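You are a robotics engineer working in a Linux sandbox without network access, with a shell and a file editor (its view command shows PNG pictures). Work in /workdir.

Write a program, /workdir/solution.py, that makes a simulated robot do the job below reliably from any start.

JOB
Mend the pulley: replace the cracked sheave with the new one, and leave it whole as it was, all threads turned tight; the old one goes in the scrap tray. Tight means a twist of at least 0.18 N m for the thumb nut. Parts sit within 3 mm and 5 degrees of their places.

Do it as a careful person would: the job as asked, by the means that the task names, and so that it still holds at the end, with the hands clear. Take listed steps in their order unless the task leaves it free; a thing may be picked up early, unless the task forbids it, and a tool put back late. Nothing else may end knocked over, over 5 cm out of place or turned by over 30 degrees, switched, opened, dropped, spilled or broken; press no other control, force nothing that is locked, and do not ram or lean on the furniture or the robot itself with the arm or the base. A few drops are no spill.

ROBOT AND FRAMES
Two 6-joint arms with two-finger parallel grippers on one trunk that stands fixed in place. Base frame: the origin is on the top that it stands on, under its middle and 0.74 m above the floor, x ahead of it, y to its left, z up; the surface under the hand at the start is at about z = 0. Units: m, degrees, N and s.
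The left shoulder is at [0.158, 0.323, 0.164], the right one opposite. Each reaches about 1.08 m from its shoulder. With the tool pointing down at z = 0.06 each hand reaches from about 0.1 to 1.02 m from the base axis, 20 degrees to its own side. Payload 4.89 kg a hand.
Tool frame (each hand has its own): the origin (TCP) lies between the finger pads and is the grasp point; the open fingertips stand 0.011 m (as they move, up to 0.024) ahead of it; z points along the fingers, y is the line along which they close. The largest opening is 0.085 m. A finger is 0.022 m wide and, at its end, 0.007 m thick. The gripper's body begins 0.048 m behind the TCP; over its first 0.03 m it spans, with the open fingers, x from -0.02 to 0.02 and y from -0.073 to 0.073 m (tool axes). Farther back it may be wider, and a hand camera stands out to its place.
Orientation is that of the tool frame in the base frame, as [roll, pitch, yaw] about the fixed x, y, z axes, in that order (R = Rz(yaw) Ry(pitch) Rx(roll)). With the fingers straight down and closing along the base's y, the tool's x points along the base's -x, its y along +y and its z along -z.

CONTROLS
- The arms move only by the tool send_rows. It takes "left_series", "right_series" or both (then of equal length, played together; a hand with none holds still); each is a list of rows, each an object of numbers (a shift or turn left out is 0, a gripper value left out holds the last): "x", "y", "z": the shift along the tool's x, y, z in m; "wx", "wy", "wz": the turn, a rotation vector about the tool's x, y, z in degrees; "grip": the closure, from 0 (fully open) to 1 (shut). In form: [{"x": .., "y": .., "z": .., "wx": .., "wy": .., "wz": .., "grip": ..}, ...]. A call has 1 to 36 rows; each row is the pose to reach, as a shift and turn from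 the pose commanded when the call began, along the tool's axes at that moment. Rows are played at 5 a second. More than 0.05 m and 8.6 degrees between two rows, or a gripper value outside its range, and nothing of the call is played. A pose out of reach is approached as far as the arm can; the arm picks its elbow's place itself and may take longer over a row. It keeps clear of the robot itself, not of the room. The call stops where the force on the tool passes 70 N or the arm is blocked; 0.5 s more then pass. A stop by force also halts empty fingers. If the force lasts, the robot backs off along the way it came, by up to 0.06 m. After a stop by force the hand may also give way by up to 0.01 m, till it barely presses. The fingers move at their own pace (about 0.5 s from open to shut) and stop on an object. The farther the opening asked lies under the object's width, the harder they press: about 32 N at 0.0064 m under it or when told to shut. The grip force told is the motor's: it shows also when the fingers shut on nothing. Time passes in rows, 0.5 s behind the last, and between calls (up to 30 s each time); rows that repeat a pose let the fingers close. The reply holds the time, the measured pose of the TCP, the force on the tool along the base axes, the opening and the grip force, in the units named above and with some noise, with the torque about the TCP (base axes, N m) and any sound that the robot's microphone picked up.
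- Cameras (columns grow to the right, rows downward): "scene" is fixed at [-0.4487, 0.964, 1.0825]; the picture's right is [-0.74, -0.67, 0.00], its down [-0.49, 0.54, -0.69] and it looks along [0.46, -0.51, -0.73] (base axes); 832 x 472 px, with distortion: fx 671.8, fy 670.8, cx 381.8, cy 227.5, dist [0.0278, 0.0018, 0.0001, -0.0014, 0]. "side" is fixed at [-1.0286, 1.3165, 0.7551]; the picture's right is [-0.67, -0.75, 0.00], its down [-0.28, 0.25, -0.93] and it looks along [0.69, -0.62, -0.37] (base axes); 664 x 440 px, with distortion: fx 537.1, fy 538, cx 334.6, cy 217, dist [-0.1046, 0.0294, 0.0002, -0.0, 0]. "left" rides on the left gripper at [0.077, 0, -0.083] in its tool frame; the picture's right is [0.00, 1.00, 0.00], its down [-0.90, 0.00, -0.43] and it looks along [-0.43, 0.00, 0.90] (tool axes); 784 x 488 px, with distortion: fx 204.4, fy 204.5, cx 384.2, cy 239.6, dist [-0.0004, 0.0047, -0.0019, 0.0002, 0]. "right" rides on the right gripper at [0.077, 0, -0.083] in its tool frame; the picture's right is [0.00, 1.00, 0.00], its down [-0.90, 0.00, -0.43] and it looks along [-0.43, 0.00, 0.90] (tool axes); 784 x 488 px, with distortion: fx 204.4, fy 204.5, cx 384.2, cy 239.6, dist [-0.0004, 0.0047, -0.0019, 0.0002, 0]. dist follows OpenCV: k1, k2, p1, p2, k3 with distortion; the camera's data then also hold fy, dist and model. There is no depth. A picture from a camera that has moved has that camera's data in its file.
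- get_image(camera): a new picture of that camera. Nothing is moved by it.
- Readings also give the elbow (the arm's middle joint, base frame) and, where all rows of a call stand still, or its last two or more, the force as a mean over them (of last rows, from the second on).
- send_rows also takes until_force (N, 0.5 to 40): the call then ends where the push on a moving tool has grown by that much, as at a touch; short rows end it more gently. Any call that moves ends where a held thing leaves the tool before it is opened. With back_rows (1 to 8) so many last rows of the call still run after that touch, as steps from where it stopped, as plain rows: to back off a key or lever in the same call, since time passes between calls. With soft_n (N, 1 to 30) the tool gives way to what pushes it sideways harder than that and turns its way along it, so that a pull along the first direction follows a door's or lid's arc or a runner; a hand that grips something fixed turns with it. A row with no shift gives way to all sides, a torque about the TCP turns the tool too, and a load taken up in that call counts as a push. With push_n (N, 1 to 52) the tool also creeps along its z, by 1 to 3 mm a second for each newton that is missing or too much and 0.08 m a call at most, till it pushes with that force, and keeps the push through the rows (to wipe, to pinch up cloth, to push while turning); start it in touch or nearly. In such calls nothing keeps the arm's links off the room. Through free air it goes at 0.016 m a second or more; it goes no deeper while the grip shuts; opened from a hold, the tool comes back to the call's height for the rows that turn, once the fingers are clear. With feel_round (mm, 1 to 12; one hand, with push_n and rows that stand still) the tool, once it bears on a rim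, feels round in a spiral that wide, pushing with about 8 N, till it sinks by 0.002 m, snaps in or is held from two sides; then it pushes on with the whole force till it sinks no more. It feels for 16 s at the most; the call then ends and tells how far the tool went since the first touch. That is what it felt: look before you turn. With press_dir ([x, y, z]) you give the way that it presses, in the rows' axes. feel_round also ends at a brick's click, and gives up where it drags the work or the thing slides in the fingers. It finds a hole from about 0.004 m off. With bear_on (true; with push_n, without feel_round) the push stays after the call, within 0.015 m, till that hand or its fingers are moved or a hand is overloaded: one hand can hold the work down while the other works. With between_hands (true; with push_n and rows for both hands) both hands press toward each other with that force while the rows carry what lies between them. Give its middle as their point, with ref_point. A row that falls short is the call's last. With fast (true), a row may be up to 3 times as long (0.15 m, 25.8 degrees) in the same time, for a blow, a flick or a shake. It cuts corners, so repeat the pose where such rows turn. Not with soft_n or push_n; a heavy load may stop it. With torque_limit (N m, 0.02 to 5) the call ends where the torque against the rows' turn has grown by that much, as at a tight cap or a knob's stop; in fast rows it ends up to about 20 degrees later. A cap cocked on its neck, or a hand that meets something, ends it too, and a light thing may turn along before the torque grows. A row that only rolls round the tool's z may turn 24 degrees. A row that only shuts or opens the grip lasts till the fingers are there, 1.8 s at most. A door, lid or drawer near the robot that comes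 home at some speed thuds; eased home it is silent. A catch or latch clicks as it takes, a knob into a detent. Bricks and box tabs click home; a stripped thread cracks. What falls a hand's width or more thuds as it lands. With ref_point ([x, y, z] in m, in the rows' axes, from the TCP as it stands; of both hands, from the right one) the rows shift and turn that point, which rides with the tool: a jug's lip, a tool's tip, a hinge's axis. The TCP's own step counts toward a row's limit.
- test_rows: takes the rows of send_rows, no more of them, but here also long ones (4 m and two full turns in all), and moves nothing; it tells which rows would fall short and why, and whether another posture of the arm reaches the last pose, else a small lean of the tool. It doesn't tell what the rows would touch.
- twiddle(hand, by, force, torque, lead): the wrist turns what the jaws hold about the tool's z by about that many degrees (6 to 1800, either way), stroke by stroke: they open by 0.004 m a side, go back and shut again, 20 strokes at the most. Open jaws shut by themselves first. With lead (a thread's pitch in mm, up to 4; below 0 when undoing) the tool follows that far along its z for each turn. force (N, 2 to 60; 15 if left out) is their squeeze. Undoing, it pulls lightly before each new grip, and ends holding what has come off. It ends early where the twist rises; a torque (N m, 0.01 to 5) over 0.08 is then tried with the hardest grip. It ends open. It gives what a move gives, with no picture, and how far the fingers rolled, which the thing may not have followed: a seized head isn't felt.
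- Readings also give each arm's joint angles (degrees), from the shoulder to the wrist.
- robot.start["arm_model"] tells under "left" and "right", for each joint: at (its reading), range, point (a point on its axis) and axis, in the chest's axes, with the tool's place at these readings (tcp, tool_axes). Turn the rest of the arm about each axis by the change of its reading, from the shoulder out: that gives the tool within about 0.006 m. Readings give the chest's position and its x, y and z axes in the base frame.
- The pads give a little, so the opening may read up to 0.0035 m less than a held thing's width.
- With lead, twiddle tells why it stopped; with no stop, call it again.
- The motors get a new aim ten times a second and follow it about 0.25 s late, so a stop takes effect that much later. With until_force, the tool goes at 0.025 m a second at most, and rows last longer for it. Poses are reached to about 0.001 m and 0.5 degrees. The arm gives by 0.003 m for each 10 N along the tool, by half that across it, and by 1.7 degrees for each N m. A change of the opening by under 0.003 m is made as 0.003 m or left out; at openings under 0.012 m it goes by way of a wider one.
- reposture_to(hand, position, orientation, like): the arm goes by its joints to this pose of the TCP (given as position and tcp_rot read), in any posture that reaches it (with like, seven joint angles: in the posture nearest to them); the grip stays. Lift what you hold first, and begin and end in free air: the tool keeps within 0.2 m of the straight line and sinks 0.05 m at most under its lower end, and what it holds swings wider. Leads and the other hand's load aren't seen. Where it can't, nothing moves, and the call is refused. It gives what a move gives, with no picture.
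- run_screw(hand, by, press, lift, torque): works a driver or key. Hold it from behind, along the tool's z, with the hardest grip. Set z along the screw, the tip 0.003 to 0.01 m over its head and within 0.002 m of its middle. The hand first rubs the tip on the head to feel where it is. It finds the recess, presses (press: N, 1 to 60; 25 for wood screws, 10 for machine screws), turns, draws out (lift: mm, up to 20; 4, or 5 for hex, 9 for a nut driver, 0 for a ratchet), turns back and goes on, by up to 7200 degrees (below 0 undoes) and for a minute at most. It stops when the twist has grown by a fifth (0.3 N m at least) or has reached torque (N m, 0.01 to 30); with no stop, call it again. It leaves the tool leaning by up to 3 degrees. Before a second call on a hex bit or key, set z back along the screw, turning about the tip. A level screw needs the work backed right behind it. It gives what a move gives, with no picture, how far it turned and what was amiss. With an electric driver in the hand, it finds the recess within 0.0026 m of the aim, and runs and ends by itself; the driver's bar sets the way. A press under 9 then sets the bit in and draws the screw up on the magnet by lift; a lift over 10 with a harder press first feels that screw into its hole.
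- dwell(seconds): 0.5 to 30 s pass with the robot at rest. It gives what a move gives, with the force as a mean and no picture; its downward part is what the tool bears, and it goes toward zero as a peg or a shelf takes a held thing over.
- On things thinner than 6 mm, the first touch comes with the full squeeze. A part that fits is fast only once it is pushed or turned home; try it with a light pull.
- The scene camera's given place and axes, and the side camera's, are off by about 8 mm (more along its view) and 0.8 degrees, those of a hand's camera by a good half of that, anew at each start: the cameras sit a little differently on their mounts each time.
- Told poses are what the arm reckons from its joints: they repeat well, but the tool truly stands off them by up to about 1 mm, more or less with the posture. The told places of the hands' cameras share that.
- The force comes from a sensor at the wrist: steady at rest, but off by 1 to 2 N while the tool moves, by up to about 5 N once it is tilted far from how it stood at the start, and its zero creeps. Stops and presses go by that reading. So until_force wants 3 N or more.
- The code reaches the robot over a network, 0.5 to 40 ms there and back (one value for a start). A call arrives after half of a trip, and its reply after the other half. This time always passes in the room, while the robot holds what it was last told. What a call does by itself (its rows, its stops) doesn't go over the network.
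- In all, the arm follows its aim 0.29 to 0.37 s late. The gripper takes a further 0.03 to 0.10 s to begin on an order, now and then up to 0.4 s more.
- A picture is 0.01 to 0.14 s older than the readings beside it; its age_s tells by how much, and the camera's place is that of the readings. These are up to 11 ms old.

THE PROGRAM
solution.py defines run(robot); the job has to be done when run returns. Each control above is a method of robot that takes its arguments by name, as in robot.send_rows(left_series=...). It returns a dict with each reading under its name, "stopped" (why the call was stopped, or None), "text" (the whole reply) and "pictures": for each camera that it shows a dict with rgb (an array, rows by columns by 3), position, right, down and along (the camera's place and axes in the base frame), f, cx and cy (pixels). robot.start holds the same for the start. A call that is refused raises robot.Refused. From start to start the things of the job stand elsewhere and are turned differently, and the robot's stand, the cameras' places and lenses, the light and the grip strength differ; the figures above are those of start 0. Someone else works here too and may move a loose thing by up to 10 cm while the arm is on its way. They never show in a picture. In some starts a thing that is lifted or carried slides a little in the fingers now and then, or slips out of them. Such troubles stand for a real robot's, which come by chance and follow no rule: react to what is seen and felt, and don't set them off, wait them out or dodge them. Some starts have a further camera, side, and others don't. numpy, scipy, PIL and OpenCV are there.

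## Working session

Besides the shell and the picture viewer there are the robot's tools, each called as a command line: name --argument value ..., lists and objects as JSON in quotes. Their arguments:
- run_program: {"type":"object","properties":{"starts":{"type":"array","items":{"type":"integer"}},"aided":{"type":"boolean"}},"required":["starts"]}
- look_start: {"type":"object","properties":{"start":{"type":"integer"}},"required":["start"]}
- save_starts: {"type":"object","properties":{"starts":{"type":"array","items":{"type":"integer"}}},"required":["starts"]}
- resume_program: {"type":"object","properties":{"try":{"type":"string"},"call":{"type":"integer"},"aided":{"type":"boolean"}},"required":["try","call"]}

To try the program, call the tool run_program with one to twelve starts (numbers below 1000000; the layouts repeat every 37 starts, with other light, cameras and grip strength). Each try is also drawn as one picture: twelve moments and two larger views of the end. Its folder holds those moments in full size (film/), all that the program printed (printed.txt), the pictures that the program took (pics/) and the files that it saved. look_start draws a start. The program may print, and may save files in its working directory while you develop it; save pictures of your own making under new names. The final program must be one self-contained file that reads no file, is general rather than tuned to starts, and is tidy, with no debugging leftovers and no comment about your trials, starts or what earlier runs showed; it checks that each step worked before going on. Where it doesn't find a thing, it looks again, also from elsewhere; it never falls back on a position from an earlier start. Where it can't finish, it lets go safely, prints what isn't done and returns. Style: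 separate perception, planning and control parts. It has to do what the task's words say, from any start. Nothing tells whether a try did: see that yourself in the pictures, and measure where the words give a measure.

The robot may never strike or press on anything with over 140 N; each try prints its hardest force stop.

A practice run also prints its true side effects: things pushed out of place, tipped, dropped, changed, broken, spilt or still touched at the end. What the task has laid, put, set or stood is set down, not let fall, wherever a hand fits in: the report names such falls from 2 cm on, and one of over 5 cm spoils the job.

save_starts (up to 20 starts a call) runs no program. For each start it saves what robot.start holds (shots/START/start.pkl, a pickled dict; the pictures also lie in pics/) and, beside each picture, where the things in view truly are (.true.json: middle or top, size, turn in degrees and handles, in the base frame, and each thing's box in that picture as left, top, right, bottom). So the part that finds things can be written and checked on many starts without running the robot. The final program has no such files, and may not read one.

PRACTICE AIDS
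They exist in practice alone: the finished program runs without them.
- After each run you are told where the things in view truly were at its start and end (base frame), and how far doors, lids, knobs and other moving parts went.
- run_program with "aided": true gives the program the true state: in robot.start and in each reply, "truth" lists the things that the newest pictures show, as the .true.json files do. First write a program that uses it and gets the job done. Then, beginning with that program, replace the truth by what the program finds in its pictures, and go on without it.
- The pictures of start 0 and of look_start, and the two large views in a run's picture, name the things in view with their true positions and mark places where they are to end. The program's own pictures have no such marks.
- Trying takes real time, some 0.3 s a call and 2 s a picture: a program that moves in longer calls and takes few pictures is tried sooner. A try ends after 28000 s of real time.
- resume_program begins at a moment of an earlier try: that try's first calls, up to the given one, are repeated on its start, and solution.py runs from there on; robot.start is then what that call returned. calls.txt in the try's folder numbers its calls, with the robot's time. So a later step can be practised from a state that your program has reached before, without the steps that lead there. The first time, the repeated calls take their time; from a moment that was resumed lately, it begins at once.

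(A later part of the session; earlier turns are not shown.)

```bash
cd /workdir; wc -l src/*; cat src/a_base.py
```

```text
  233 src/a_base.py
  501 src/b_vision.py
  470 src/c_plan.py
  133 src/d_control.py
  588 src/e_task.py
 1925 total
"""Mend the pulley: change its cracked sheave for the new one and scrap the old one.

The file has five parts: geometry and the model of the things, perception, planning,
control, and the job itself. Units are metres, degrees, newtons and newton metres.
"""
import heapq
import itertools
from collections import namedtuple

import cv2
import numpy as np
from scipy.spatial.transform import Rotation


# ======================================================================================
# Geometry and the model of the things
# ======================================================================================

UP = np.array([0.0, 0.0, 1.0])


class Trouble(Exception):
    """A step that can't be done; the text says which."""


def frame(position=(0, 0, 0), rotation=None):
    pose = np.eye(4)
    pose[:3, 3] = position
    if rotation is not None:
        pose[:3, :3] = rotation
    return pose


def turn(axis, degrees):
    return Rotation.from_euler(axis, degrees, degrees=True).as_matrix()


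def flat(x, y, z, yaw=0.0):
    """The pose of a thing that lies level."""
    return frame((x, y, z), turn("z", yaw))


def twist(six):
    """The pose given by a shift and a rotation vector in radians."""
    return frame(six[:3], Rotation.from_rotvec(six[3:]).as_matrix())


def inverse(pose):
    return frame(-pose[:3, :3].T @ pose[:3, 3], pose[:3, :3].T)


def carry(pose, points):
    return np.asarray(points) @ pose[:3, :3].T + pose[:3, 3]


def shifted(pose, by):
    """The pose moved along the base axes."""
    return frame(pose[:3, 3] + by, pose[:3, :3])


def at_height(pose, z):
    return shifted(pose, (z - pose[2, 3]) * UP)


def swung(pose, centre, degrees):
    """The pose turned about the upright through a point."""
    return flat(*centre[:2], 0, degrees) @ frame((-centre[0], -centre[1], 0)) @ pose


def yaw_of(pose):
    return np.degrees(np.arctan2(pose[1, 0], pose[0, 0]))


def wrap(degrees, period=360.0):
    return (degrees + period / 2) % period - period / 2


def apart(a, b):
    """The level distance between two poses."""
    return float(np.hypot(*(a[:2, 3] - b[:2, 3])))


def angle_between(a, b):
    return np.degrees(Rotation.from_matrix(a[:3, :3].T @ b[:3, :3]).magnitude())


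def pointing_down(yaw, tilt=0.0):
    """Tool axes with the camera on the side away from yaw; tilt leans the tips toward yaw."""
    return turn("z", yaw) @ np.diag([-1.0, 1.0, -1.0]) @ turn("y", -tilt)


# An upright prism whose outline lies `radius` from a stretch of the x axis, x -/+ half.
# Each mark is a circle on its top: (x, radius, stuff inside).
Solid = namedtuple("Solid", "stuff x half radius bottom top marks", defaults=((),))

MAT_TOP, MAT_HALF = 0.003, (0.11, 0.18)
WALL_AHEAD, WALL_RIGHT = 0.43, 0.695  # from the middle of the mat
TRAY_TOP, TRAY_FLOOR, TRAY_HALF = 0.030, 0.004, (0.065, 0.055)
LEAFLET_HALF, LEAFLET_TOP, LEAFLET_LEAN, LEAFLET_DEPTH = 0.21, 0.265, 0.165, 0.195
PLATE_HALF, PLATE_RADIUS, PLATE_TOP, SPACER_TOP = 0.036, 0.028, 0.009, 0.024
SHEAVE_RADIUS, SHEAVE_TOP = 0.026, 0.014
NUT_RADIUS, NUT_TOP, NUT_PITCH = 0.013, 0.013, 0.001
THREAD = 0.0057  # a nut that is only laid on its stud stands this high over its seat
STUDS, STUD_TOP, AXLE_TOP, EYE_X = (-0.046, 0.046), 0.069, 0.057, 0.085


def plate(marks=()):
    return Solid("wood", 0, PLATE_HALF, PLATE_RADIUS, 0, PLATE_TOP, marks)


def spacers(bored):
    return [Solid("wood", x, 0, 0.012, PLATE_TOP, SPACER_TOP, ((x, 0.0036, "hole"),) * bored) for x in STUDS]


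def pin(x, radius, bottom, top):
    """A steel pin; lower down it mirrors the wood and gives no edge."""
    return [Solid("mirror", x, 0, radius, bottom, top - 0.011), Solid("steel", x, 0, radius, top - 0.011, top)]


def sheave(stuff):
    return [Solid(stuff, 0, 0, SHEAVE_RADIUS - 0.0002, 0, SHEAVE_TOP, ((0, 0.0099, "brass"), (0, 0.006, "hole")))]


AXLE_HOLE = (0, 0.0055, "hole")
SHAPES = {
    "shell": [plate(), *spacers(False), *pin(0, 0.0039, PLATE_TOP, AXLE_TOP),
              *(solid for x in STUDS for solid in pin(x, 0.0027, SPACER_TOP, STUD_TOP - 0.0007))],
    "middle plate": [plate((AXLE_HOLE,)), *spacers(True)],
    "cheek": [plate((AXLE_HOLE, *((x, 0.0036, "hole") for x in STUDS)))],
    "sheave": sheave("white"),
    "cracked sheave": sheave("olive"),
    "nut": [Solid("brass", 0, 0, NUT_RADIUS - 0.0004, 0, NUT_TOP, ((0, 0.0032, "hole"),))],
}
PLATES = ("shell", "middle plate", "cheek")


class Part:
    """A part of the pulley. `place` is "pulley", "loose", "hand" or "tray"."""

    def __init__(self, name, shape, x, z, place="pulley"):
        self.name, self.shape, self.place = name, shape, place
        self.seat = flat(x, 0, z)
        self.raised = 0.0
        self.pose = None

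    @property
    def is_plate(self):
        return self.shape in PLATES

    @property
    def width(self):
        return 2 * (PLATE_RADIUS if self.is_plate else NUT_RADIUS if self.shape == "nut" else SHEAVE_RADIUS)

    @property
    def height(self):
        return max(solid.top for solid in SHAPES[self.shape])

    def discs(self):
        """The outline as discs in the part's own frame: x, y, z, radius."""
        xs = np.linspace(-PLATE_HALF, PLATE_HALF, 5) if self.is_plate else [0.0]
        return np.array([(x, 0, 0, self.width / 2) for x in xs])


class Bench:
    """What is known of the things on the table."""

    def __init__(self):
        self.mat = self.leaflet = self.tray = self.pulley = None
        self.layers = [Part("lower sheave", "cracked sheave", 0, PLATE_TOP),
                       Part("middle plate", "middle plate", 0, SPACER_TOP),
                       Part("upper sheave", "sheave", 0, SPACER_TOP + PLATE_TOP),
                       Part("outer cheek", "cheek", 0, 2 * SPACER_TOP)]
        self.nuts = [Part(f"{name} thumb nut", "nut", x, 2 * SPACER_TOP + PLATE_TOP)
                     for name, x in zip(("first", "second"), STUDS)]
        self.spare = Part("new sheave", "sheave", 0, PLATE_TOP, "loose")
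        self.parts = [*self.layers, self.spare, *self.nuts]

    def at(self, *places):
        return [part for part in self.parts if part.place in places and (part.pose is not None or part.place == "pulley")]

    def plate_levels(self):
        """The heights of the undersides of the plates now in the pulley, over its foot."""
        return sorted([0.0] + [part.seat[2, 3] for part in self.at("pulley") if part.is_plate])

    def mat_margin(self, points):
        """How far inside the mat's edge each point lies; below zero it is outside."""
        local = carry(inverse(self.mat), points)
        return np.min(np.subtract(MAT_HALF, np.abs(local[..., :2])), -1)

    def ground(self, point):
        return MAT_TOP if self.mat is None or self.mat_margin(np.append(point[:2], 0)) > 0 else 0.0

    def posts(self, without=()):
        """The loose things as upright cylinders: x, y, radius, top."""
        posts = [np.zeros((0, 4))]

        def add(pose, points, radius, top):
            posts.append([(*carry(pose, (x, y, 0))[:2], radius, pose[2, 3] + top) for x, y in points])

        if self.pulley is not None and "pulley" not in without:
            top = STUD_TOP + 0.001 + max(nut.raised for nut in self.nuts)
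            add(self.pulley, [(x, 0) for x in np.linspace(-PLATE_HALF, PLATE_HALF, 5)], PLATE_RADIUS + 0.001, top)
            add(self.pulley, [(-EYE_X, 0), (EYE_X, 0)], 0.021, PLATE_TOP)
        if self.tray is not None and "tray" not in without:
            rim = [(x, y) for x in np.linspace(-0.05, 0.05, 4) for y in np.linspace(-0.04, 0.04, 4)]
            add(self.tray, rim, 0.021, TRAY_TOP)
        for part in self.at("loose"):
            if part not in without:
                add(part.pose, part.discs()[:, :2], part.width / 2, part.height)
        return np.vstack(posts)


class Body:
    """A rigid thing. Its pose is `rest` in its parent's frame, moved by `offset`.

    `play` tells how far each of the six numbers of the offset may be expected to go.
    """

    def __init__(self, shape, rest, play, parent=None):
        self.shape, self.solids = shape, SHAPES.get(shape, [])
        self.rest, self.parent = rest, parent
        self.play = np.array(play, float) * [1, 1, 1, *[np.pi / 180] * 3]
        self.offset = np.zeros(6)
        self.support = 0.0
        self.seen = 0

    @property
    def pose(self):
        own = self.rest @ twist(self.offset)
        return own if self.parent is None else self.parent.pose @ own

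    def chain(self):
        return [self] + ([] if self.parent is None else self.parent.chain())
```

```bash
cd /workdir; cat src/d_control.py
```

```text
# ======================================================================================
# Control
# ======================================================================================

class Mishap(Trouble):
    """Something went wrong that another look and another try may put right."""


def ladder(*stretches):
    """Depths that go down by stretches, each given as its length and its longest step."""
    depths = [0.0]
    for length, step in stretches:
        if length > 0:
            depths += list(depths[-1] + np.linspace(0, length, int(np.ceil(length / step)) + 1)[1:])
    return depths[1:]


class Hand:
    """Moves one arm, and keeps its model up to date with the readings."""

    def __init__(self, robot, name):
        self.robot, self.name, self.arm = robot, name, Arm(name, robot.start)
        self.mount = Body("camera", CAMERA_MOUNT, (0.004, 0.004, 0.004, 0.5, 0.5, 0.5))
        self.calibrated = False
        self.read(robot.start)
        self.aim = self.pose

    def read(self, reply):
        own = {key[len(self.name) + 1:]: value for key, value in reply.items() if key.startswith(self.name)}
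        self.pose = frame(own["position"], Rotation.from_euler("xyz", own["tcp_rot"], degrees=True).as_matrix())
        self.force, self.torque = np.array(own.get("mean force", own["contact_force"])), np.array(own["ft_torque"])
        self.arm.stance = self.arm.stances(self.pose)[0]
        self.arm.opening = float(np.clip(own["opening"], 0, 0.085))

    def look(self):
        picture = self.robot.get_image(camera=self.name)["pictures"][self.name]
        return View(picture, self.pose, self.mount, self.arm.opening)

    def send(self, rows, opening=None, **options):
        """Play rows of shift and turn in degrees; True if the call was stopped."""
        series = [dict(zip(("x", "y", "z", "wx", "wy", "wz"), map(float, row))) for row in rows]
        if opening is not None:
            series[0]["grip"] = float(np.clip(1 - opening / 0.085, 0, 1))
        try:
            reply = self.robot.send_rows(**{f"{self.name}_series": series}, **options)
        except self.robot.Refused as refusal:
            raise Mishap(f"a move of the {self.name} hand was refused: {refusal}") from refusal
        self.read(reply)
        # The commanded pose isn't told; it is reckoned, and drawn toward the measured one.
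        lag = inverse(self.pose) @ self.aim @ twist(np.append(rows[-1][:3], np.radians(rows[-1][3:])))
        kept = 0.0 if reply["stopped"] else 0.65
        self.aim = self.pose @ twist(kept * np.append(lag[:3, 3], Rotation.from_matrix(lag[:3, :3]).as_rotvec()))
        if self.arm.load is not None and not self.spans(self.arm.load):
            raise Mishap(f"the {self.arm.load.name} slipped from the fingers")
        return bool(reply["stopped"])

    def play(self, poses, opening=None, **options):
        """Go through these poses in one call; True if it was stopped."""
        changes = [inverse(self.aim) @ pose for pose in poses]
        rows = [np.append(c[:3, 3], Rotation.from_matrix(c[:3, :3]).as_rotvec(degrees=True)) for c in changes]
        return self.send(rows, opening, **options)

    def go(self, stance, opening=None, pace=0.04, **options):
        """Go straight to a stance through free air."""
        poses = self.arm.solve(self.arm.steps(self.arm.stances(self.aim)[0], stance, pace, 7.5)).tool
        for batch in np.array_split(poses, len(poses) // 22 + 1):
            if self.play(batch, opening, **options) or np.linalg.norm(self.pose[:3, 3] - batch[-1][:3, 3]) > 0.008:
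                raise Mishap(f"the {self.name} hand was stopped on its way")

    def slide(self, pose, pace=0.02, **options):
        self.go(self.arm.stances(pose)[0], None, pace, **options)

    def rise(self, by, pace=0.015):
        if by > 0:
            self.slide(shifted(self.aim, by * UP), pace)

    def settle(self, pose):
        """Take out what the tool still stands off this pose."""
        for _ in range(3):
            if apart(self.pose, pose) < 0.0002 and angle_between(self.pose, pose) < 0.2:
                break
            self.aim = self.pose
            self.play([at_height(pose, self.pose[2, 3])] * 2)

    def lower(self, depths, force):
        """Go down through these depths till something is touched; True if so."""
        return self.play([shifted(self.aim, -depth * UP) for depth in depths], until_force=force)

    def wait(self):
        """Stand still, for a steady reading of the force."""
        self.send(np.zeros((3, 6)))

    def spans(self, part):
        return -0.0045 < self.arm.opening - part.width < 0.003

    def shut_on(self, part):
        """Shut the fingers; True if they stop at the part's width."""
        self.send(np.zeros((1, 6)), 0.0)
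        return self.spans(part)

    def open_to(self, opening):
        self.arm.load = self.arm.grip = None
        self.send(np.zeros((1, 6)), opening)

    def roll_to(self, roll, pitch=0.0, step=23.5, **options):
        """Roll the last joint to an angle, following a thread; gives the clockwise turn made."""
        before = self.arm.stance[5]
        degrees = self.arm.side * (roll - before)
        shares = np.linspace(0, 1, int(abs(degrees) / step) + 2)[1:]
        self.send(np.outer(shares, (0, 0, pitch * degrees / 360, 0, 0, degrees)), **options)
        return self.arm.side * (self.arm.stance[5] - before)

    def is_anchored(self):
        """Whether what the fingers hold resists a light pull upward."""
        self.wait()
        before = self.force[2]
        self.play([shifted(self.aim, 0.002 * UP)] * 4)
        anchored = self.force[2] - before < -1.8
        if anchored:
            self.play([shifted(self.aim, -0.002 * UP)])
        return anchored

    def swing(self, centre, degrees):
        """Turn the tool about the upright through a point."""
        angles = np.linspace(0, degrees, int(abs(degrees) / 6) + 2)[1:]
        if self.play([swung(self.aim, centre, angle) for angle in (*angles, degrees)]):
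            raise Mishap(f"the {self.name} hand was stopped in its turn")

    def twist_about(self, centre):
        """The torque on the tool about the upright through a point."""
        return self.torque[2] + np.cross(self.pose[:3, 3] - centre, self.force)[2]
```

```bash
cd /workdir; cat src/e_task.py
```

```text
# ======================================================================================
# The job
# ======================================================================================

TIGHT, TIGHT_ENOUGH = 0.30, 0.22  # the twist aimed at and the least accepted; 0.18 is asked
CLOSE, FAR = 0.17, 0.36  # how far the camera is from what it looks at


class Job:
    def __init__(self, robot):
        self.robot, self.bench = robot, Bench()
        self.left, self.right = self.hands = Hand(robot, "left"), Hand(robot, "right")
        self.cameras = [name for name in robot.start["pictures"] if name not in ("left", "right")]
        self.eyes = Perception(self.bench)
        self.planner = Planner(self.bench, [hand.arm for hand in self.hands])
        self.home = None

    def steps(self):
        return [("find the things", self.survey),
                ("take the pulley apart", self.take_apart),
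                ("put the cracked sheave in the scrap tray", self.scrap_old_sheave),
                ("put the pulley together with the new sheave", self.put_together),
                ("turn the thumb nuts tight", self.tighten),
                ("leave the pulley in its place and check it", self.tidy_up)]

    def retry(self, action, *arguments, tries=4):
        """Do an action, again after each mishap."""
        for left in reversed(range(tries)):
            try:
                return action(*arguments)
            except Mishap as mishap:
                print(f"Mishap: {mishap}.")
                self.back_off()
                if not left:
                    raise Trouble(str(mishap)) from mishap

    # ---- Getting about ---------------------------------------------------------------

    def travel(self, hand, stance, opening=None):
        arm = hand.arm
        gripper = arm.gripper() if opening is None else np.vstack([arm.gripper(), arm.gripper(opening)])
        way = self.planner.route(arm, stance, gripper)
        if way is None and opening is not None:
            hand.open_to(opening)
            way = self.planner.route(arm, stance, arm.gripper())
        if way is None:
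            raise Mishap(f"the {hand.name} hand finds no free way")
        for stop in way:
            hand.go(stop, opening, 0.04 if arm.load is None else 0.03)

    def hover(self, hand, pose, rise, opening=None):
        self.travel(hand, hand.arm.stances(shifted(pose, rise * UP))[0], opening)

    def rest(self, hand):
        if effort(hand.arm.stance, hand.arm.rest) > 0.02:
            self.travel(hand, hand.arm.rest)

    def use(self, hand):
        """Make way for a hand."""
        self.rest(self.left if hand is self.right else self.right)
        return hand

    def back_off(self):
        """Let go of all that isn't carried, and come up from among the things."""
        for hand in self.hands:
            arm, part = hand.arm, hand.arm.load
            if part is not None and not hand.spans(part):
                landing = hand.pose @ arm.grip
                part.place, part.pose = "lost", flat(*landing[:2, 3], 0, yaw_of(landing))
                arm.load = arm.grip = None
            if arm.load is None and hand.pose[2, 3] < OVER_PINS + 0.01:
                hand.open_to(min(arm.opening + 0.012, 0.085))
        for hand in self.hands:
            below = OVER_PINS + 0.025 - hand.pose[2, 3]
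            for _ in range(int(max(below, 0) / 0.01) + (below > 0.003)):
                if self.planner.clearance(hand.arm, hand.arm.stance, hand.arm.gripper())[0] > ROOM and hand.pose[2, 3] > 0.06:
                    break
                hand.play([shifted(hand.aim, 0.01 * UP)])

    # ---- Looking ---------------------------------------------------------------------

    def view_of(self, hand, target, distance, without=()):
        """A picture of a place by a hand's camera, or None if the hand can't look there."""
        stance = self.planner.viewpoint(hand.arm, target, distance, without)
        if stance is None:
            return None
        self.travel(hand, stance, None if hand.arm.load else 0.085)
        return hand.look()

    def fixed_views(self):
        return [View(self.robot.get_image(camera=name)["pictures"][name]) for name in self.cameras]

    def overviews(self, near):
        """Ever wider looks round a place and then all over the table: view, centre and span."""
        busy = any(hand.arm.load for hand in self.hands)
        base = self.left.arm.shoulder[:2]
        places = [np.array(near[:2]), np.array([0.25, 0.1]), np.array([0.25, -0.2]),
                  *(base + offset for offset in ((0.22, 0), (0, -0.2), (-0.16, 0), (0.05, 0.22)))]
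        for place in places:
            hand = self.left if np.linalg.norm(place - base) < 0.23 else self.right
            if not busy or hand.arm.load:
                view = self.view_of(self.use(hand), np.append(place, 0.02), FAR, ["pulley"])
                if view is not None:
                    yield view, place, 0.22

    def see_pulley(self, view, span=0.12, centre=None, also=()):
        """Look for the pulley in a view. Where someone has moved it, that is its place from then on."""
        before = self.bench.pulley
        found = self.eyes.pulley(view, before[:2, 3] if centre is None else centre, span,
                                 ON_TABLE if self.right.calibrated and view.mount is self.right.mount else ANY_HEIGHT, also)
        if found and self.home is not None and apart(before, self.bench.pulley) > 0.03:
            self.home = self.bench.pulley @ inverse(before) @ self.home
        return found

    def find_pulley(self):
        """Look at the pulley closely, after a search if need be; gives its bodies."""
        bench, wider = self.bench, self.overviews(self.bench.pulley[:, 3])
        for _ in range(6):
            before = bench.pulley
            view = self.view_of(self.use(self.right), carry(before, (0, 0, 0.045)), CLOSE, ["pulley"])
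            found = view is not None and self.see_pulley(view)
            if found and apart(before, bench.pulley) < 0.03:
                return found[0]
            if not found and not any(self.see_pulley(view, span, centre) for view, centre, span in wider):
                break
        raise Trouble("the pulley can't be found")

    def see_part(self, hand, part, centre, span):
        view = hand.look()
        if part.place == "pulley":
            return self.see_pulley(view)
        return self.eyes.part(view, part, centre, span, ON_TABLE if hand.calibrated else ANY_HEIGHT)

    def inspect(self, part, sighting):
        """Look closely whether a part lies where it seems to."""
        pose = flat(sighting.x, sighting.y, self.bench.ground((sighting.x, sighting.y)), sighting.yaw)
        hand = self.hand_for(part, pose)
        view = None if hand is None else self.view_of(self.use(hand), carry(pose, (0, 0, part.height)), CLOSE, [part])
        if view is None or not self.eyes.part(view, part, pose[:2, 3], 0.12, ON_TABLE if hand.calibrated else ANY_HEIGHT):
            return False
        part.place = "loose"
        return True

    def fell_home(self, part):
        """Whether a lost part has dropped onto its place in the pulley."""
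        bench, lost_at = self.bench, part.pose
        covered = any(other.seat[2, 3] > part.seat[2, 3] for other in bench.at("pulley"))
        if covered or apart(lost_at, bench.pulley @ part.seat) > 0.05:
            return False
        part.place, part.raised = "pulley", THREAD * (part.shape == "nut")
        view = self.view_of(self.use(self.right), carry(bench.pulley @ part.seat, (0, 0, part.height)), CLOSE, ["pulley"])
        found = view is not None and self.see_pulley(view)
        if not found or found[0][part].support < 0.6:
            part.place, part.pose, part.raised = "lost", lost_at, 0.0
        return part.place == "pulley"

    def find_part(self, part, sightings=()):
        """Find a part whose place isn't known, beginning with these sightings."""
        part.place = "lost"
        if part.pose is not None:
            last = Sighting(1.0, *part.pose[:2, 3], yaw_of(part.pose))
            if self.fell_home(part) or self.inspect(part, last):
                return
        near = self.left.arm.shoulder + (0.22, 0, 0) if part.pose is None else part.pose[:, 3]
        further = (self.eyes.sightings(view, part, centre, span)[:2] for view, centre, span in self.overviews(near))
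        vain = []
        for sighting in itertools.chain(sightings, itertools.chain.from_iterable(further)):
            if sighting.score > 0.5 and all(np.hypot(sighting.x - s.x, sighting.y - s.y) > 0.03 for s in vain):
                if self.inspect(part, sighting):
                    return
                vain.append(sighting)
        raise Trouble(f"the {part.name} can't be found")

    def find_tray(self):
        bench = self.bench
        if bench.tray is not None:
            view = self.view_of(self.use(self.right), carry(bench.tray, (0, 0, TRAY_TOP)), 0.15, ["tray"])
            if view is not None and self.eyes.tray(view, bench.tray[:2, 3], 0.12):
                return
        if not any(self.eyes.tray(*look) for look in self.overviews((0.25, -0.2))):
            raise Trouble("the scrap tray can't be found")

    def calibrate(self, hand, part=None):
        """Learn how a hand's camera sits on its mount, from views round the pulley or a part."""
        pose = self.bench.pulley if part is None else part.pose
        findings = []
        for stance in self.planner.ring_of_views(hand.arm, carry(pose, (0, 0, 0.045 if part is None else part.height)),
                                                 [part or "pulley"]):
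            self.travel(hand, stance, 0.085)
            view = hand.look()
            found = self.see_pulley(view) if part is None else self.eyes.part(view, part, pose[:2, 3], 0.12, ANY_HEIGHT)
            if found:
                findings.append((view, *found))
        hand.calibrated = len(findings) >= 3 and self.eyes.calibrate(findings)
        if not hand.calibrated:
            raise Mishap(f"the views of the {hand.name} camera disagree")

    def survey(self):
        bench, right = self.bench, self.right
        for hand in self.hands:
            hand.rise(CRUISE - hand.pose[2, 3], 0.03)
        self.retry(self.rest, self.left)
        for place in ((0.28, 0.08), (0.36, 0.0), (0.22, -0.08)):
            self.retry(self.hover, right, frame((*place, CRUISE), pointing_down(0)), 0.0)
            view = right.look()
            if self.eyes.room([view]) and self.see_pulley(view, 0.22, bench.mat[:2, 3]):
                break
        else:
            raise Trouble("the pulley on its mat can't be found")
        self.eyes.tray(view, (bench.mat[0, 3], -0.15), 0.22)
        base = self.left.arm.shoulder[:2]
        sightings = [s for v in (view, *self.fixed_views()) for s in self.eyes.sightings(v, bench.spare, base, 0.4)[:2]]
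        self.retry(self.calibrate, right)
        self.retry(self.find_pulley)
        self.home = bench.pulley
        if bench.tray is None:
            self.retry(self.find_tray)
        self.retry(self.find_part, bench.spare, sorted(sightings, reverse=True)[:3])
        self.bring(bench.spare, "loose")

    # ---- Taking and putting ----------------------------------------------------------

    def within_easy_reach(self, part):
        planner = self.planner
        return planner.grip(self.right.arm, part, part.pose, False, True, planner.at_rest(self.left.arm)) is not None

    def hand_for(self, part, pose):
        """The hand that can take a loose part there: the right one if it can."""
        for hand in (self.right, self.left):
            if self.planner.grip(hand.arm, part, pose, False, False, self.planner.at_rest(hand.arm.other)) is not None:
                return hand
        return None

    def bring(self, part, place):
        """Take a part to the "pulley", to the "tray", or to lie "loose" within easy reach."""
        for _ in range(3):
            if self.retry(self.advance, part, place, tries=6):
                return
        raise Trouble(f"the {part.name} doesn't get to its place")

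    def advance(self, part, place):
        """Move a part one stage toward its place; True if it is there."""
        def arrived():
            return part.place == place and (place != "loose" or self.within_easy_reach(part))

        if part.place == "lost":
            self.find_part(part)
        if arrived():
            return True
        if part.place != "hand":
            self.take(part)
        hand = self.left if self.left.arm.load else self.right
        if place == "loose" or hand is self.left or hand.arm.grip[2, 2] > -0.99:
            self.park(hand)
        elif place == "tray":
            self.scrap()
        else:
            self.fit_in()
        return arrived()

    def reach_for(self, part):
        """Bring a hand over a part and see from there where it is; gives the hand and its grip."""
        bench = self.bench
        for _ in range(5):
            in_pulley, before = part.place == "pulley", part.pose
            hand = self.right if in_pulley else self.hand_for(part, before)
            if hand is None:
                raise Trouble(f"the {part.name} is out of reach")
            if not self.use(hand).calibrated:
                self.calibrate(hand, part)
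            upright = not in_pulley and hand is self.right and self.within_easy_reach(part)
            grip = self.planner.grip(hand.arm, part, before, in_pulley, upright)
            if grip is None:
                if not in_pulley or not self.make_room():
                    raise Trouble(f"the {part.name} is out of reach")
                continue
            self.hover(hand, before @ inverse(grip), self.planner.rise_for(before, in_pulley), wide_for(part))
            if not self.see_part(hand, part, before[:2, 3], 0.12):
                self.find_pulley() if in_pulley else self.find_part(part)
            elif apart(before, part.pose) < 0.012 and angle_between(before, part.pose) < 12:
                return hand, grip
        raise Mishap(f"the {part.name} isn't where it was seen")

    def come_down(self, hand, part, pose):
        """Lower the open fingers round a part, to this tool pose."""
        hand.slide(at_height(pose, hand.aim[2, 3]))
        hand.settle(pose)
        if hand.lower(ladder((hand.pose[2, 3] - pose[2, 3], 0.004)), 5.0) and hand.pose[2, 3] > pose[2, 3] + 0.002:
            raise Mishap(f"the fingers met something on their way to the {part.name}")

    def grasp(self, hand, part):
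        if not hand.shut_on(part):
            raise Mishap(f"the fingers didn't shut on the {part.name}")

    def take(self, part):
        hand, grip = self.reach_for(part)
        in_pulley = part.place == "pulley"
        self.come_down(hand, part, part.pose @ inverse(grip))
        if in_pulley and part.shape == "nut":
            self.unscrew(part)
            grip = grip_on(part, 0)
        else:
            self.grasp(hand, part)
        hand.arm.load, hand.arm.grip, part.place, part.raised = part, grip, "hand", 0.0
        hand.rise(self.planner.rise_for(hand.pose @ grip, in_pulley), 0.008)

    def set_down(self, hand, pose, opening):
        """Lower the held part from over this pose till it stands, let go and come up."""
        part, grip = hand.arm.load, hand.arm.grip
        height = (hand.pose @ grip)[2, 3] - pose[2, 3]
        touched = hand.lower(ladder((height - 0.006, 0.004), (0.01, 0.0013)), 4.0)
        landed = hand.pose @ grip
        if not touched or landed[2, 3] > pose[2, 3] + 0.008:
            raise Mishap(f"the {part.name} didn't come to stand where it should")
        part.place, part.pose = "loose", flat(*landed[:2, 3], pose[2, 3], yaw_of(landed))
        hand.open_to(opening)
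        hand.rise(0.05)

    def park(self, hand):
        part, pose = hand.arm.load, self.planner.parking(hand.arm)
        if pose is None:
            raise Trouble(f"there is no room for the {part.name}")
        self.hover(hand, pose @ inverse(hand.arm.grip), 0.045)
        self.set_down(hand, pose, wide_for(part))

    def scrap(self):
        hand = self.right
        part, opening = hand.arm.load, hand.arm.load.width + 0.008
        self.find_tray()
        pose = self.planner.tray_place(hand.arm, opening)
        if pose is None:
            raise Trouble("the scrap tray is out of reach")
        self.hover(hand, pose @ inverse(hand.arm.grip), 0.045)
        self.set_down(hand, pose, opening)
        part.place = "tray"

    def seat_for(self, part):
        """The pose that the held part is to have in the pulley, or None if the hand can't get there."""
        planner, arm = self.planner, self.right.arm
        seat = shifted(self.bench.pulley @ part.seat, THREAD * (part.shape == "nut") * UP)
        rise, yaws = planner.rise_for(seat, True), planner.seat_yaws(part)
        if part.is_plate:
            fits = planner.workable(arm, [seat @ inverse(arm.grip)], arm.gripper(wide_for(part)), rise, ["pulley"])
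            return seat if fits[0] else None
        costs = 0.003 * np.abs(wrap(yaws, 180))
        return planner.turned_for(arm, seat, yaws, rise, ["pulley"], wide_for(part), costs)

    def line_up(self, part):
        """See the held part and the pulley in one picture; gives the part's pose in the pulley."""
        hand, arm, bench = self.right, self.right.arm, self.bench
        for _ in range(4):
            before, seat = bench.pulley, self.seat_for(part)
            if seat is None:
                self.park(hand)
                self.make_room()
                raise Mishap(f"the {part.name} couldn't be brought over the pulley")
            over = shifted(seat @ inverse(arm.grip), self.planner.rise_for(seat, True) * UP)
            self.hover(hand, over if part.shape == "nut" else self.planner.side_view(arm, over), 0.0)
            view = hand.look()
            held = self.eyes.in_hand(view, part, arm.grip)
            if not self.see_pulley(view, also=[held]):
                self.find_pulley()
            elif apart(before, bench.pulley) < 0.012 and angle_between(before, bench.pulley) < 12:
                if held.support > 0.5:
                    arm.grip = inverse(view.tool) @ held.pose
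                return bench.pulley @ inverse(before) @ seat
        raise Mishap("the pulley isn't where it was seen")

    def fit_in(self):
        """Lower the held part over the pins, feeling round for them if it stands on their tops."""
        hand, arm = self.right, self.right.arm
        part = arm.load
        seat = self.line_up(part)
        pins = self.bench.pulley[2, 3] + (STUD_TOP if part.is_plate or part.shape == "nut" else AXLE_TOP)
        entry = pins - seat[2, 3] + 0.003
        self.hover(hand, seat @ inverse(arm.grip), self.planner.rise_for(seat, True))
        step = 0.0008 if part.is_plate else 0.0014
        for x, y in ((0, 0), (1, 0), (-1, 0), (0, 1), (0, -1)):
            tool = seat @ frame((step * x, step * y, 0)) @ inverse(arm.grip)
            hand.slide(shifted(tool, entry * UP), 0.01)
            hand.settle(tool)
            height = hand.pose[2, 3] - tool[2, 3]
            first = min(0.008, height)
            hand.lower(ladder((first, 0.0012), (height - first - 0.003, 0.004), (min(height - first, 0.003) + 0.002, 0.0012)), 4.0)
            height = hand.pose[2, 3] - tool[2, 3]
            if 0.0025 < height < entry - 0.007:
                hand.lower(ladder((height + 0.002, 0.0015)), 9.0)
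                height = hand.pose[2, 3] - tool[2, 3]
            if height < 0.0025:
                part.place, part.pose, part.raised = "pulley", seat, THREAD * (part.shape == "nut")
                hand.open_to(wide_for(part))
                hand.rise(self.planner.rise_for(seat, True))
                return
            hand.rise(entry - height, 0.006)
        raise Mishap(f"the {part.name} didn't go over the pins")

    # ---- Moving the pulley -----------------------------------------------------------

    def top_plate(self):
        plates = [part for part in self.bench.at("pulley") if part.is_plate]
        return max(plates, key=lambda part: part.seat[2, 3], default=Part("base plate", "shell", 0, 0))

    def slide_pulley(self, goal):
        """Shift the pulley by its top plate, held just clear of the mat."""
        bench, hand, plate = self.bench, self.right, self.top_plate()
        grip = self.planner.pulley_grip(plate, bench.pulley, goal)
        if grip is None:
            return False
        before, held = bench.pulley, plate.seat @ inverse(grip)
        self.hover(self.use(hand), before @ held, self.planner.rise_for(before @ plate.seat, True), wide_for(plate))
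        if not self.see_pulley(hand.look()) or apart(before, bench.pulley) > 0.012:
            self.find_pulley()
            raise Mishap("the pulley isn't where it was seen")
        self.come_down(hand, plate, bench.pulley @ held)
        self.grasp(hand, plate)
        lift = max(bench.pulley[2, 3], goal[2, 3]) + 0.003
        try:
            hand.rise(lift - bench.pulley[2, 3])
            hand.slide(at_height(goal, lift) @ held, 0.005, until_force=15.0)
        finally:
            there = hand.pose @ inverse(held)
            bench.pulley = flat(*there[:2, 3], goal[2, 3], yaw_of(there))
            hand.lower(ladder((lift - goal[2, 3] + 0.001, 0.001)), 7.0)
        hand.open_to(wide_for(plate))
        hand.rise(self.planner.rise_for(bench.pulley @ plate.seat, True))
        self.find_pulley()
        return True

    def make_room(self):
        """Shift the pulley if it stands where the hands can't work on it; True if it was shifted."""
        if self.planner.suits(self.bench.pulley):
            return False
        self.use(self.right)
        goal = self.planner.work_place(self.top_plate())
        if goal is None or not self.slide_pulley(goal):
            raise Trouble("there is no room to work on the pulley")
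        return True

    # ---- The nuts --------------------------------------------------------------------

    def unscrew(self, nut):
        """With the fingers round a nut, turn it off its stud; ends holding it."""
        hand = self.right
        low, high = self.planner.roll_range(nut.pose)
        if high - low < 40:
            raise Mishap(f"there is no room to turn the {nut.name}")
        for _ in range(80):
            hand.roll_to(high)
            self.grasp(hand, nut)
            due = (THREAD - nut.raised) / NUT_PITCH * 360 + 170
            turned = -hand.roll_to(max(low, high - due), NUT_PITCH)
            nut.raised = min(THREAD, nut.raised + turned / 360 * NUT_PITCH)
            if turned > due - 20 and not hand.is_anchored():
                return
            hand.open_to(nut.width + 0.01)
        raise Trouble(f"the {nut.name} doesn't come off")

    def run_down(self, nut):
        """Turn a nut that lies on its stud down to just short of its seat."""
        hand, grip = self.reach_for(nut)
        low, high = self.planner.roll_range(nut.pose)
        if high - low < 40:
            raise Mishap(f"there is no room to turn the {nut.name}")
        self.come_down(hand, nut, nut.pose @ inverse(grip))
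        while (due := nut.raised / NUT_PITCH * 360) > 10:
            hand.roll_to(low)
            self.grasp(hand, nut)
            if due > 300:
                stroke = min(high - low, due - 280)
                turned = hand.roll_to(low + stroke, NUT_PITCH)
            else:
                stroke = min(high - low, due)
                turned = hand.roll_to(low + stroke, NUT_PITCH, 9.0, torque_limit=0.05)
            nut.raised = 0.0 if turned < stroke - 10 else max(0.0, nut.raised - turned / 360 * NUT_PITCH)
            if nut.raised < NUT_PITCH / 36 and not hand.is_anchored():
                nut.raised = THREAD
                raise Mishap(f"the {nut.name} hasn't taken the thread")
            hand.open_to(nut.width + 0.01)
        hand.rise(self.planner.rise_for(self.bench.pulley @ nut.seat, True))

    def wind(self, hand, nut):
        """With both hands on the nuts, turn one of them tight; gives the twist reached."""
        centre, middle = carry(self.bench.pulley @ nut.seat, (0, 0, PLATE_TOP)), hand.aim
        peak, strained = 0.0, 0
        for _ in range(14):
            hand.open_to(nut.width + 0.012)
            hand.slide(swung(middle, centre, SWEEP / 2))
            hand.wait()
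            zero, turned = hand.twist_about(centre), 0.0
            self.grasp(hand, nut)
            felt = [0.0]
            while turned < SWEEP - 1 and min(felt[-2:]) < TIGHT - 0.04:
                step = min(SWEEP - turned, 11.0 if max(peak, felt[-1]) < 0.08 else 4.0)
                hand.swing(centre, -step)
                turned += step
                felt.append(hand.twist_about(centre) - zero)
            peak = max(peak, *map(min, felt, felt[1:]))
            strained += peak > 0.12
            if peak >= TIGHT - 0.04 or strained >= 3:
                break
        hand.open_to(nut.width + 0.012)
        hand.slide(middle)
        return peak

    def tighten_both(self):
        self.find_pulley()
        self.make_room()
        pulley, holds = self.bench.pulley, self.planner.two_hands(self.bench.pulley)
        if holds is None:
            raise Trouble("both hands can't reach the nuts")
        team = [(hand, *hold) for hand, hold in zip(self.hands, holds)][::-1]
        for hand, nut, grip in team:
            pose = pulley @ nut.seat @ inverse(grip)
            self.hover(hand, pose, 0.035, wide_for(nut))
            self.come_down(hand, nut, pose)
            self.grasp(hand, nut)
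        for hand, nut, _ in team:
            twist_felt = self.wind(hand, nut)
            if twist_felt < TIGHT_ENOUGH:
                raise Mishap(f"the {nut.name} took a twist of only {twist_felt:.2f} N m")
            print(f"The {nut.name} is tight: {twist_felt:.2f} N m.")
            if hand is team[0][0]:
                self.grasp(hand, nut)
        for hand, nut, _ in team:
            hand.open_to(wide_for(nut))
        for hand, _, _ in team:
            hand.rise(0.035)

    # ---- The steps -------------------------------------------------------------------

    def take_apart(self):
        bench = self.bench
        self.retry(self.make_room)
        for part in (*bench.nuts, *bench.layers[::-1]):
            if part.shape == "cracked sheave":
                break
            self.bring(part, "loose")

    def scrap_old_sheave(self):
        self.bring(next(part for part in self.bench.layers if part.shape == "cracked sheave"), "tray")

    def put_together(self):
        bench = self.bench
        for part in bench.layers:
            self.bring(bench.spare if part.shape == "cracked sheave" else part, "pulley")
        for nut in bench.nuts:
            self.bring(nut, "pulley")
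            self.retry(self.run_down, nut)

    def tighten(self):
        self.retry(self.tighten_both)

    def tidy_up(self):
        bench = self.bench
        bodies = self.retry(self.find_pulley)
        amiss = [part.name for part in bench.at("pulley") if bodies[part].seen > 15 and bodies[part].support < 0.3]
        for _ in range(2):
            if apart(bench.pulley, self.home) > 0.02 or angle_between(bench.pulley, self.home) > 12:
                self.retry(self.slide_pulley, self.home)
        if amiss:
            raise Trouble(f"not seen in place: {', '.join(amiss)}")

    def leave(self):
        """Set down what is still held, and take both hands out of the way."""
        self.back_off()
        for hand in self.hands:
            if hand.arm.load is not None:
                self.retry(self.park, hand)
        for hand in self.hands:
            self.retry(self.rest, hand)


def run(robot):
    job = Job(robot)
    steps = job.steps()
    try:
        while steps:
            steps[0][1]()
            steps.pop(0)
        print("The pulley is mended.")
    except Trouble as trouble:
        print(f"Stopped: {trouble}. Not done: {'; '.join(name for name, _ in steps)}.")
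    try:
        job.leave()
    except Trouble as trouble:
        print(f"The hands couldn't be taken clear: {trouble}.")
```

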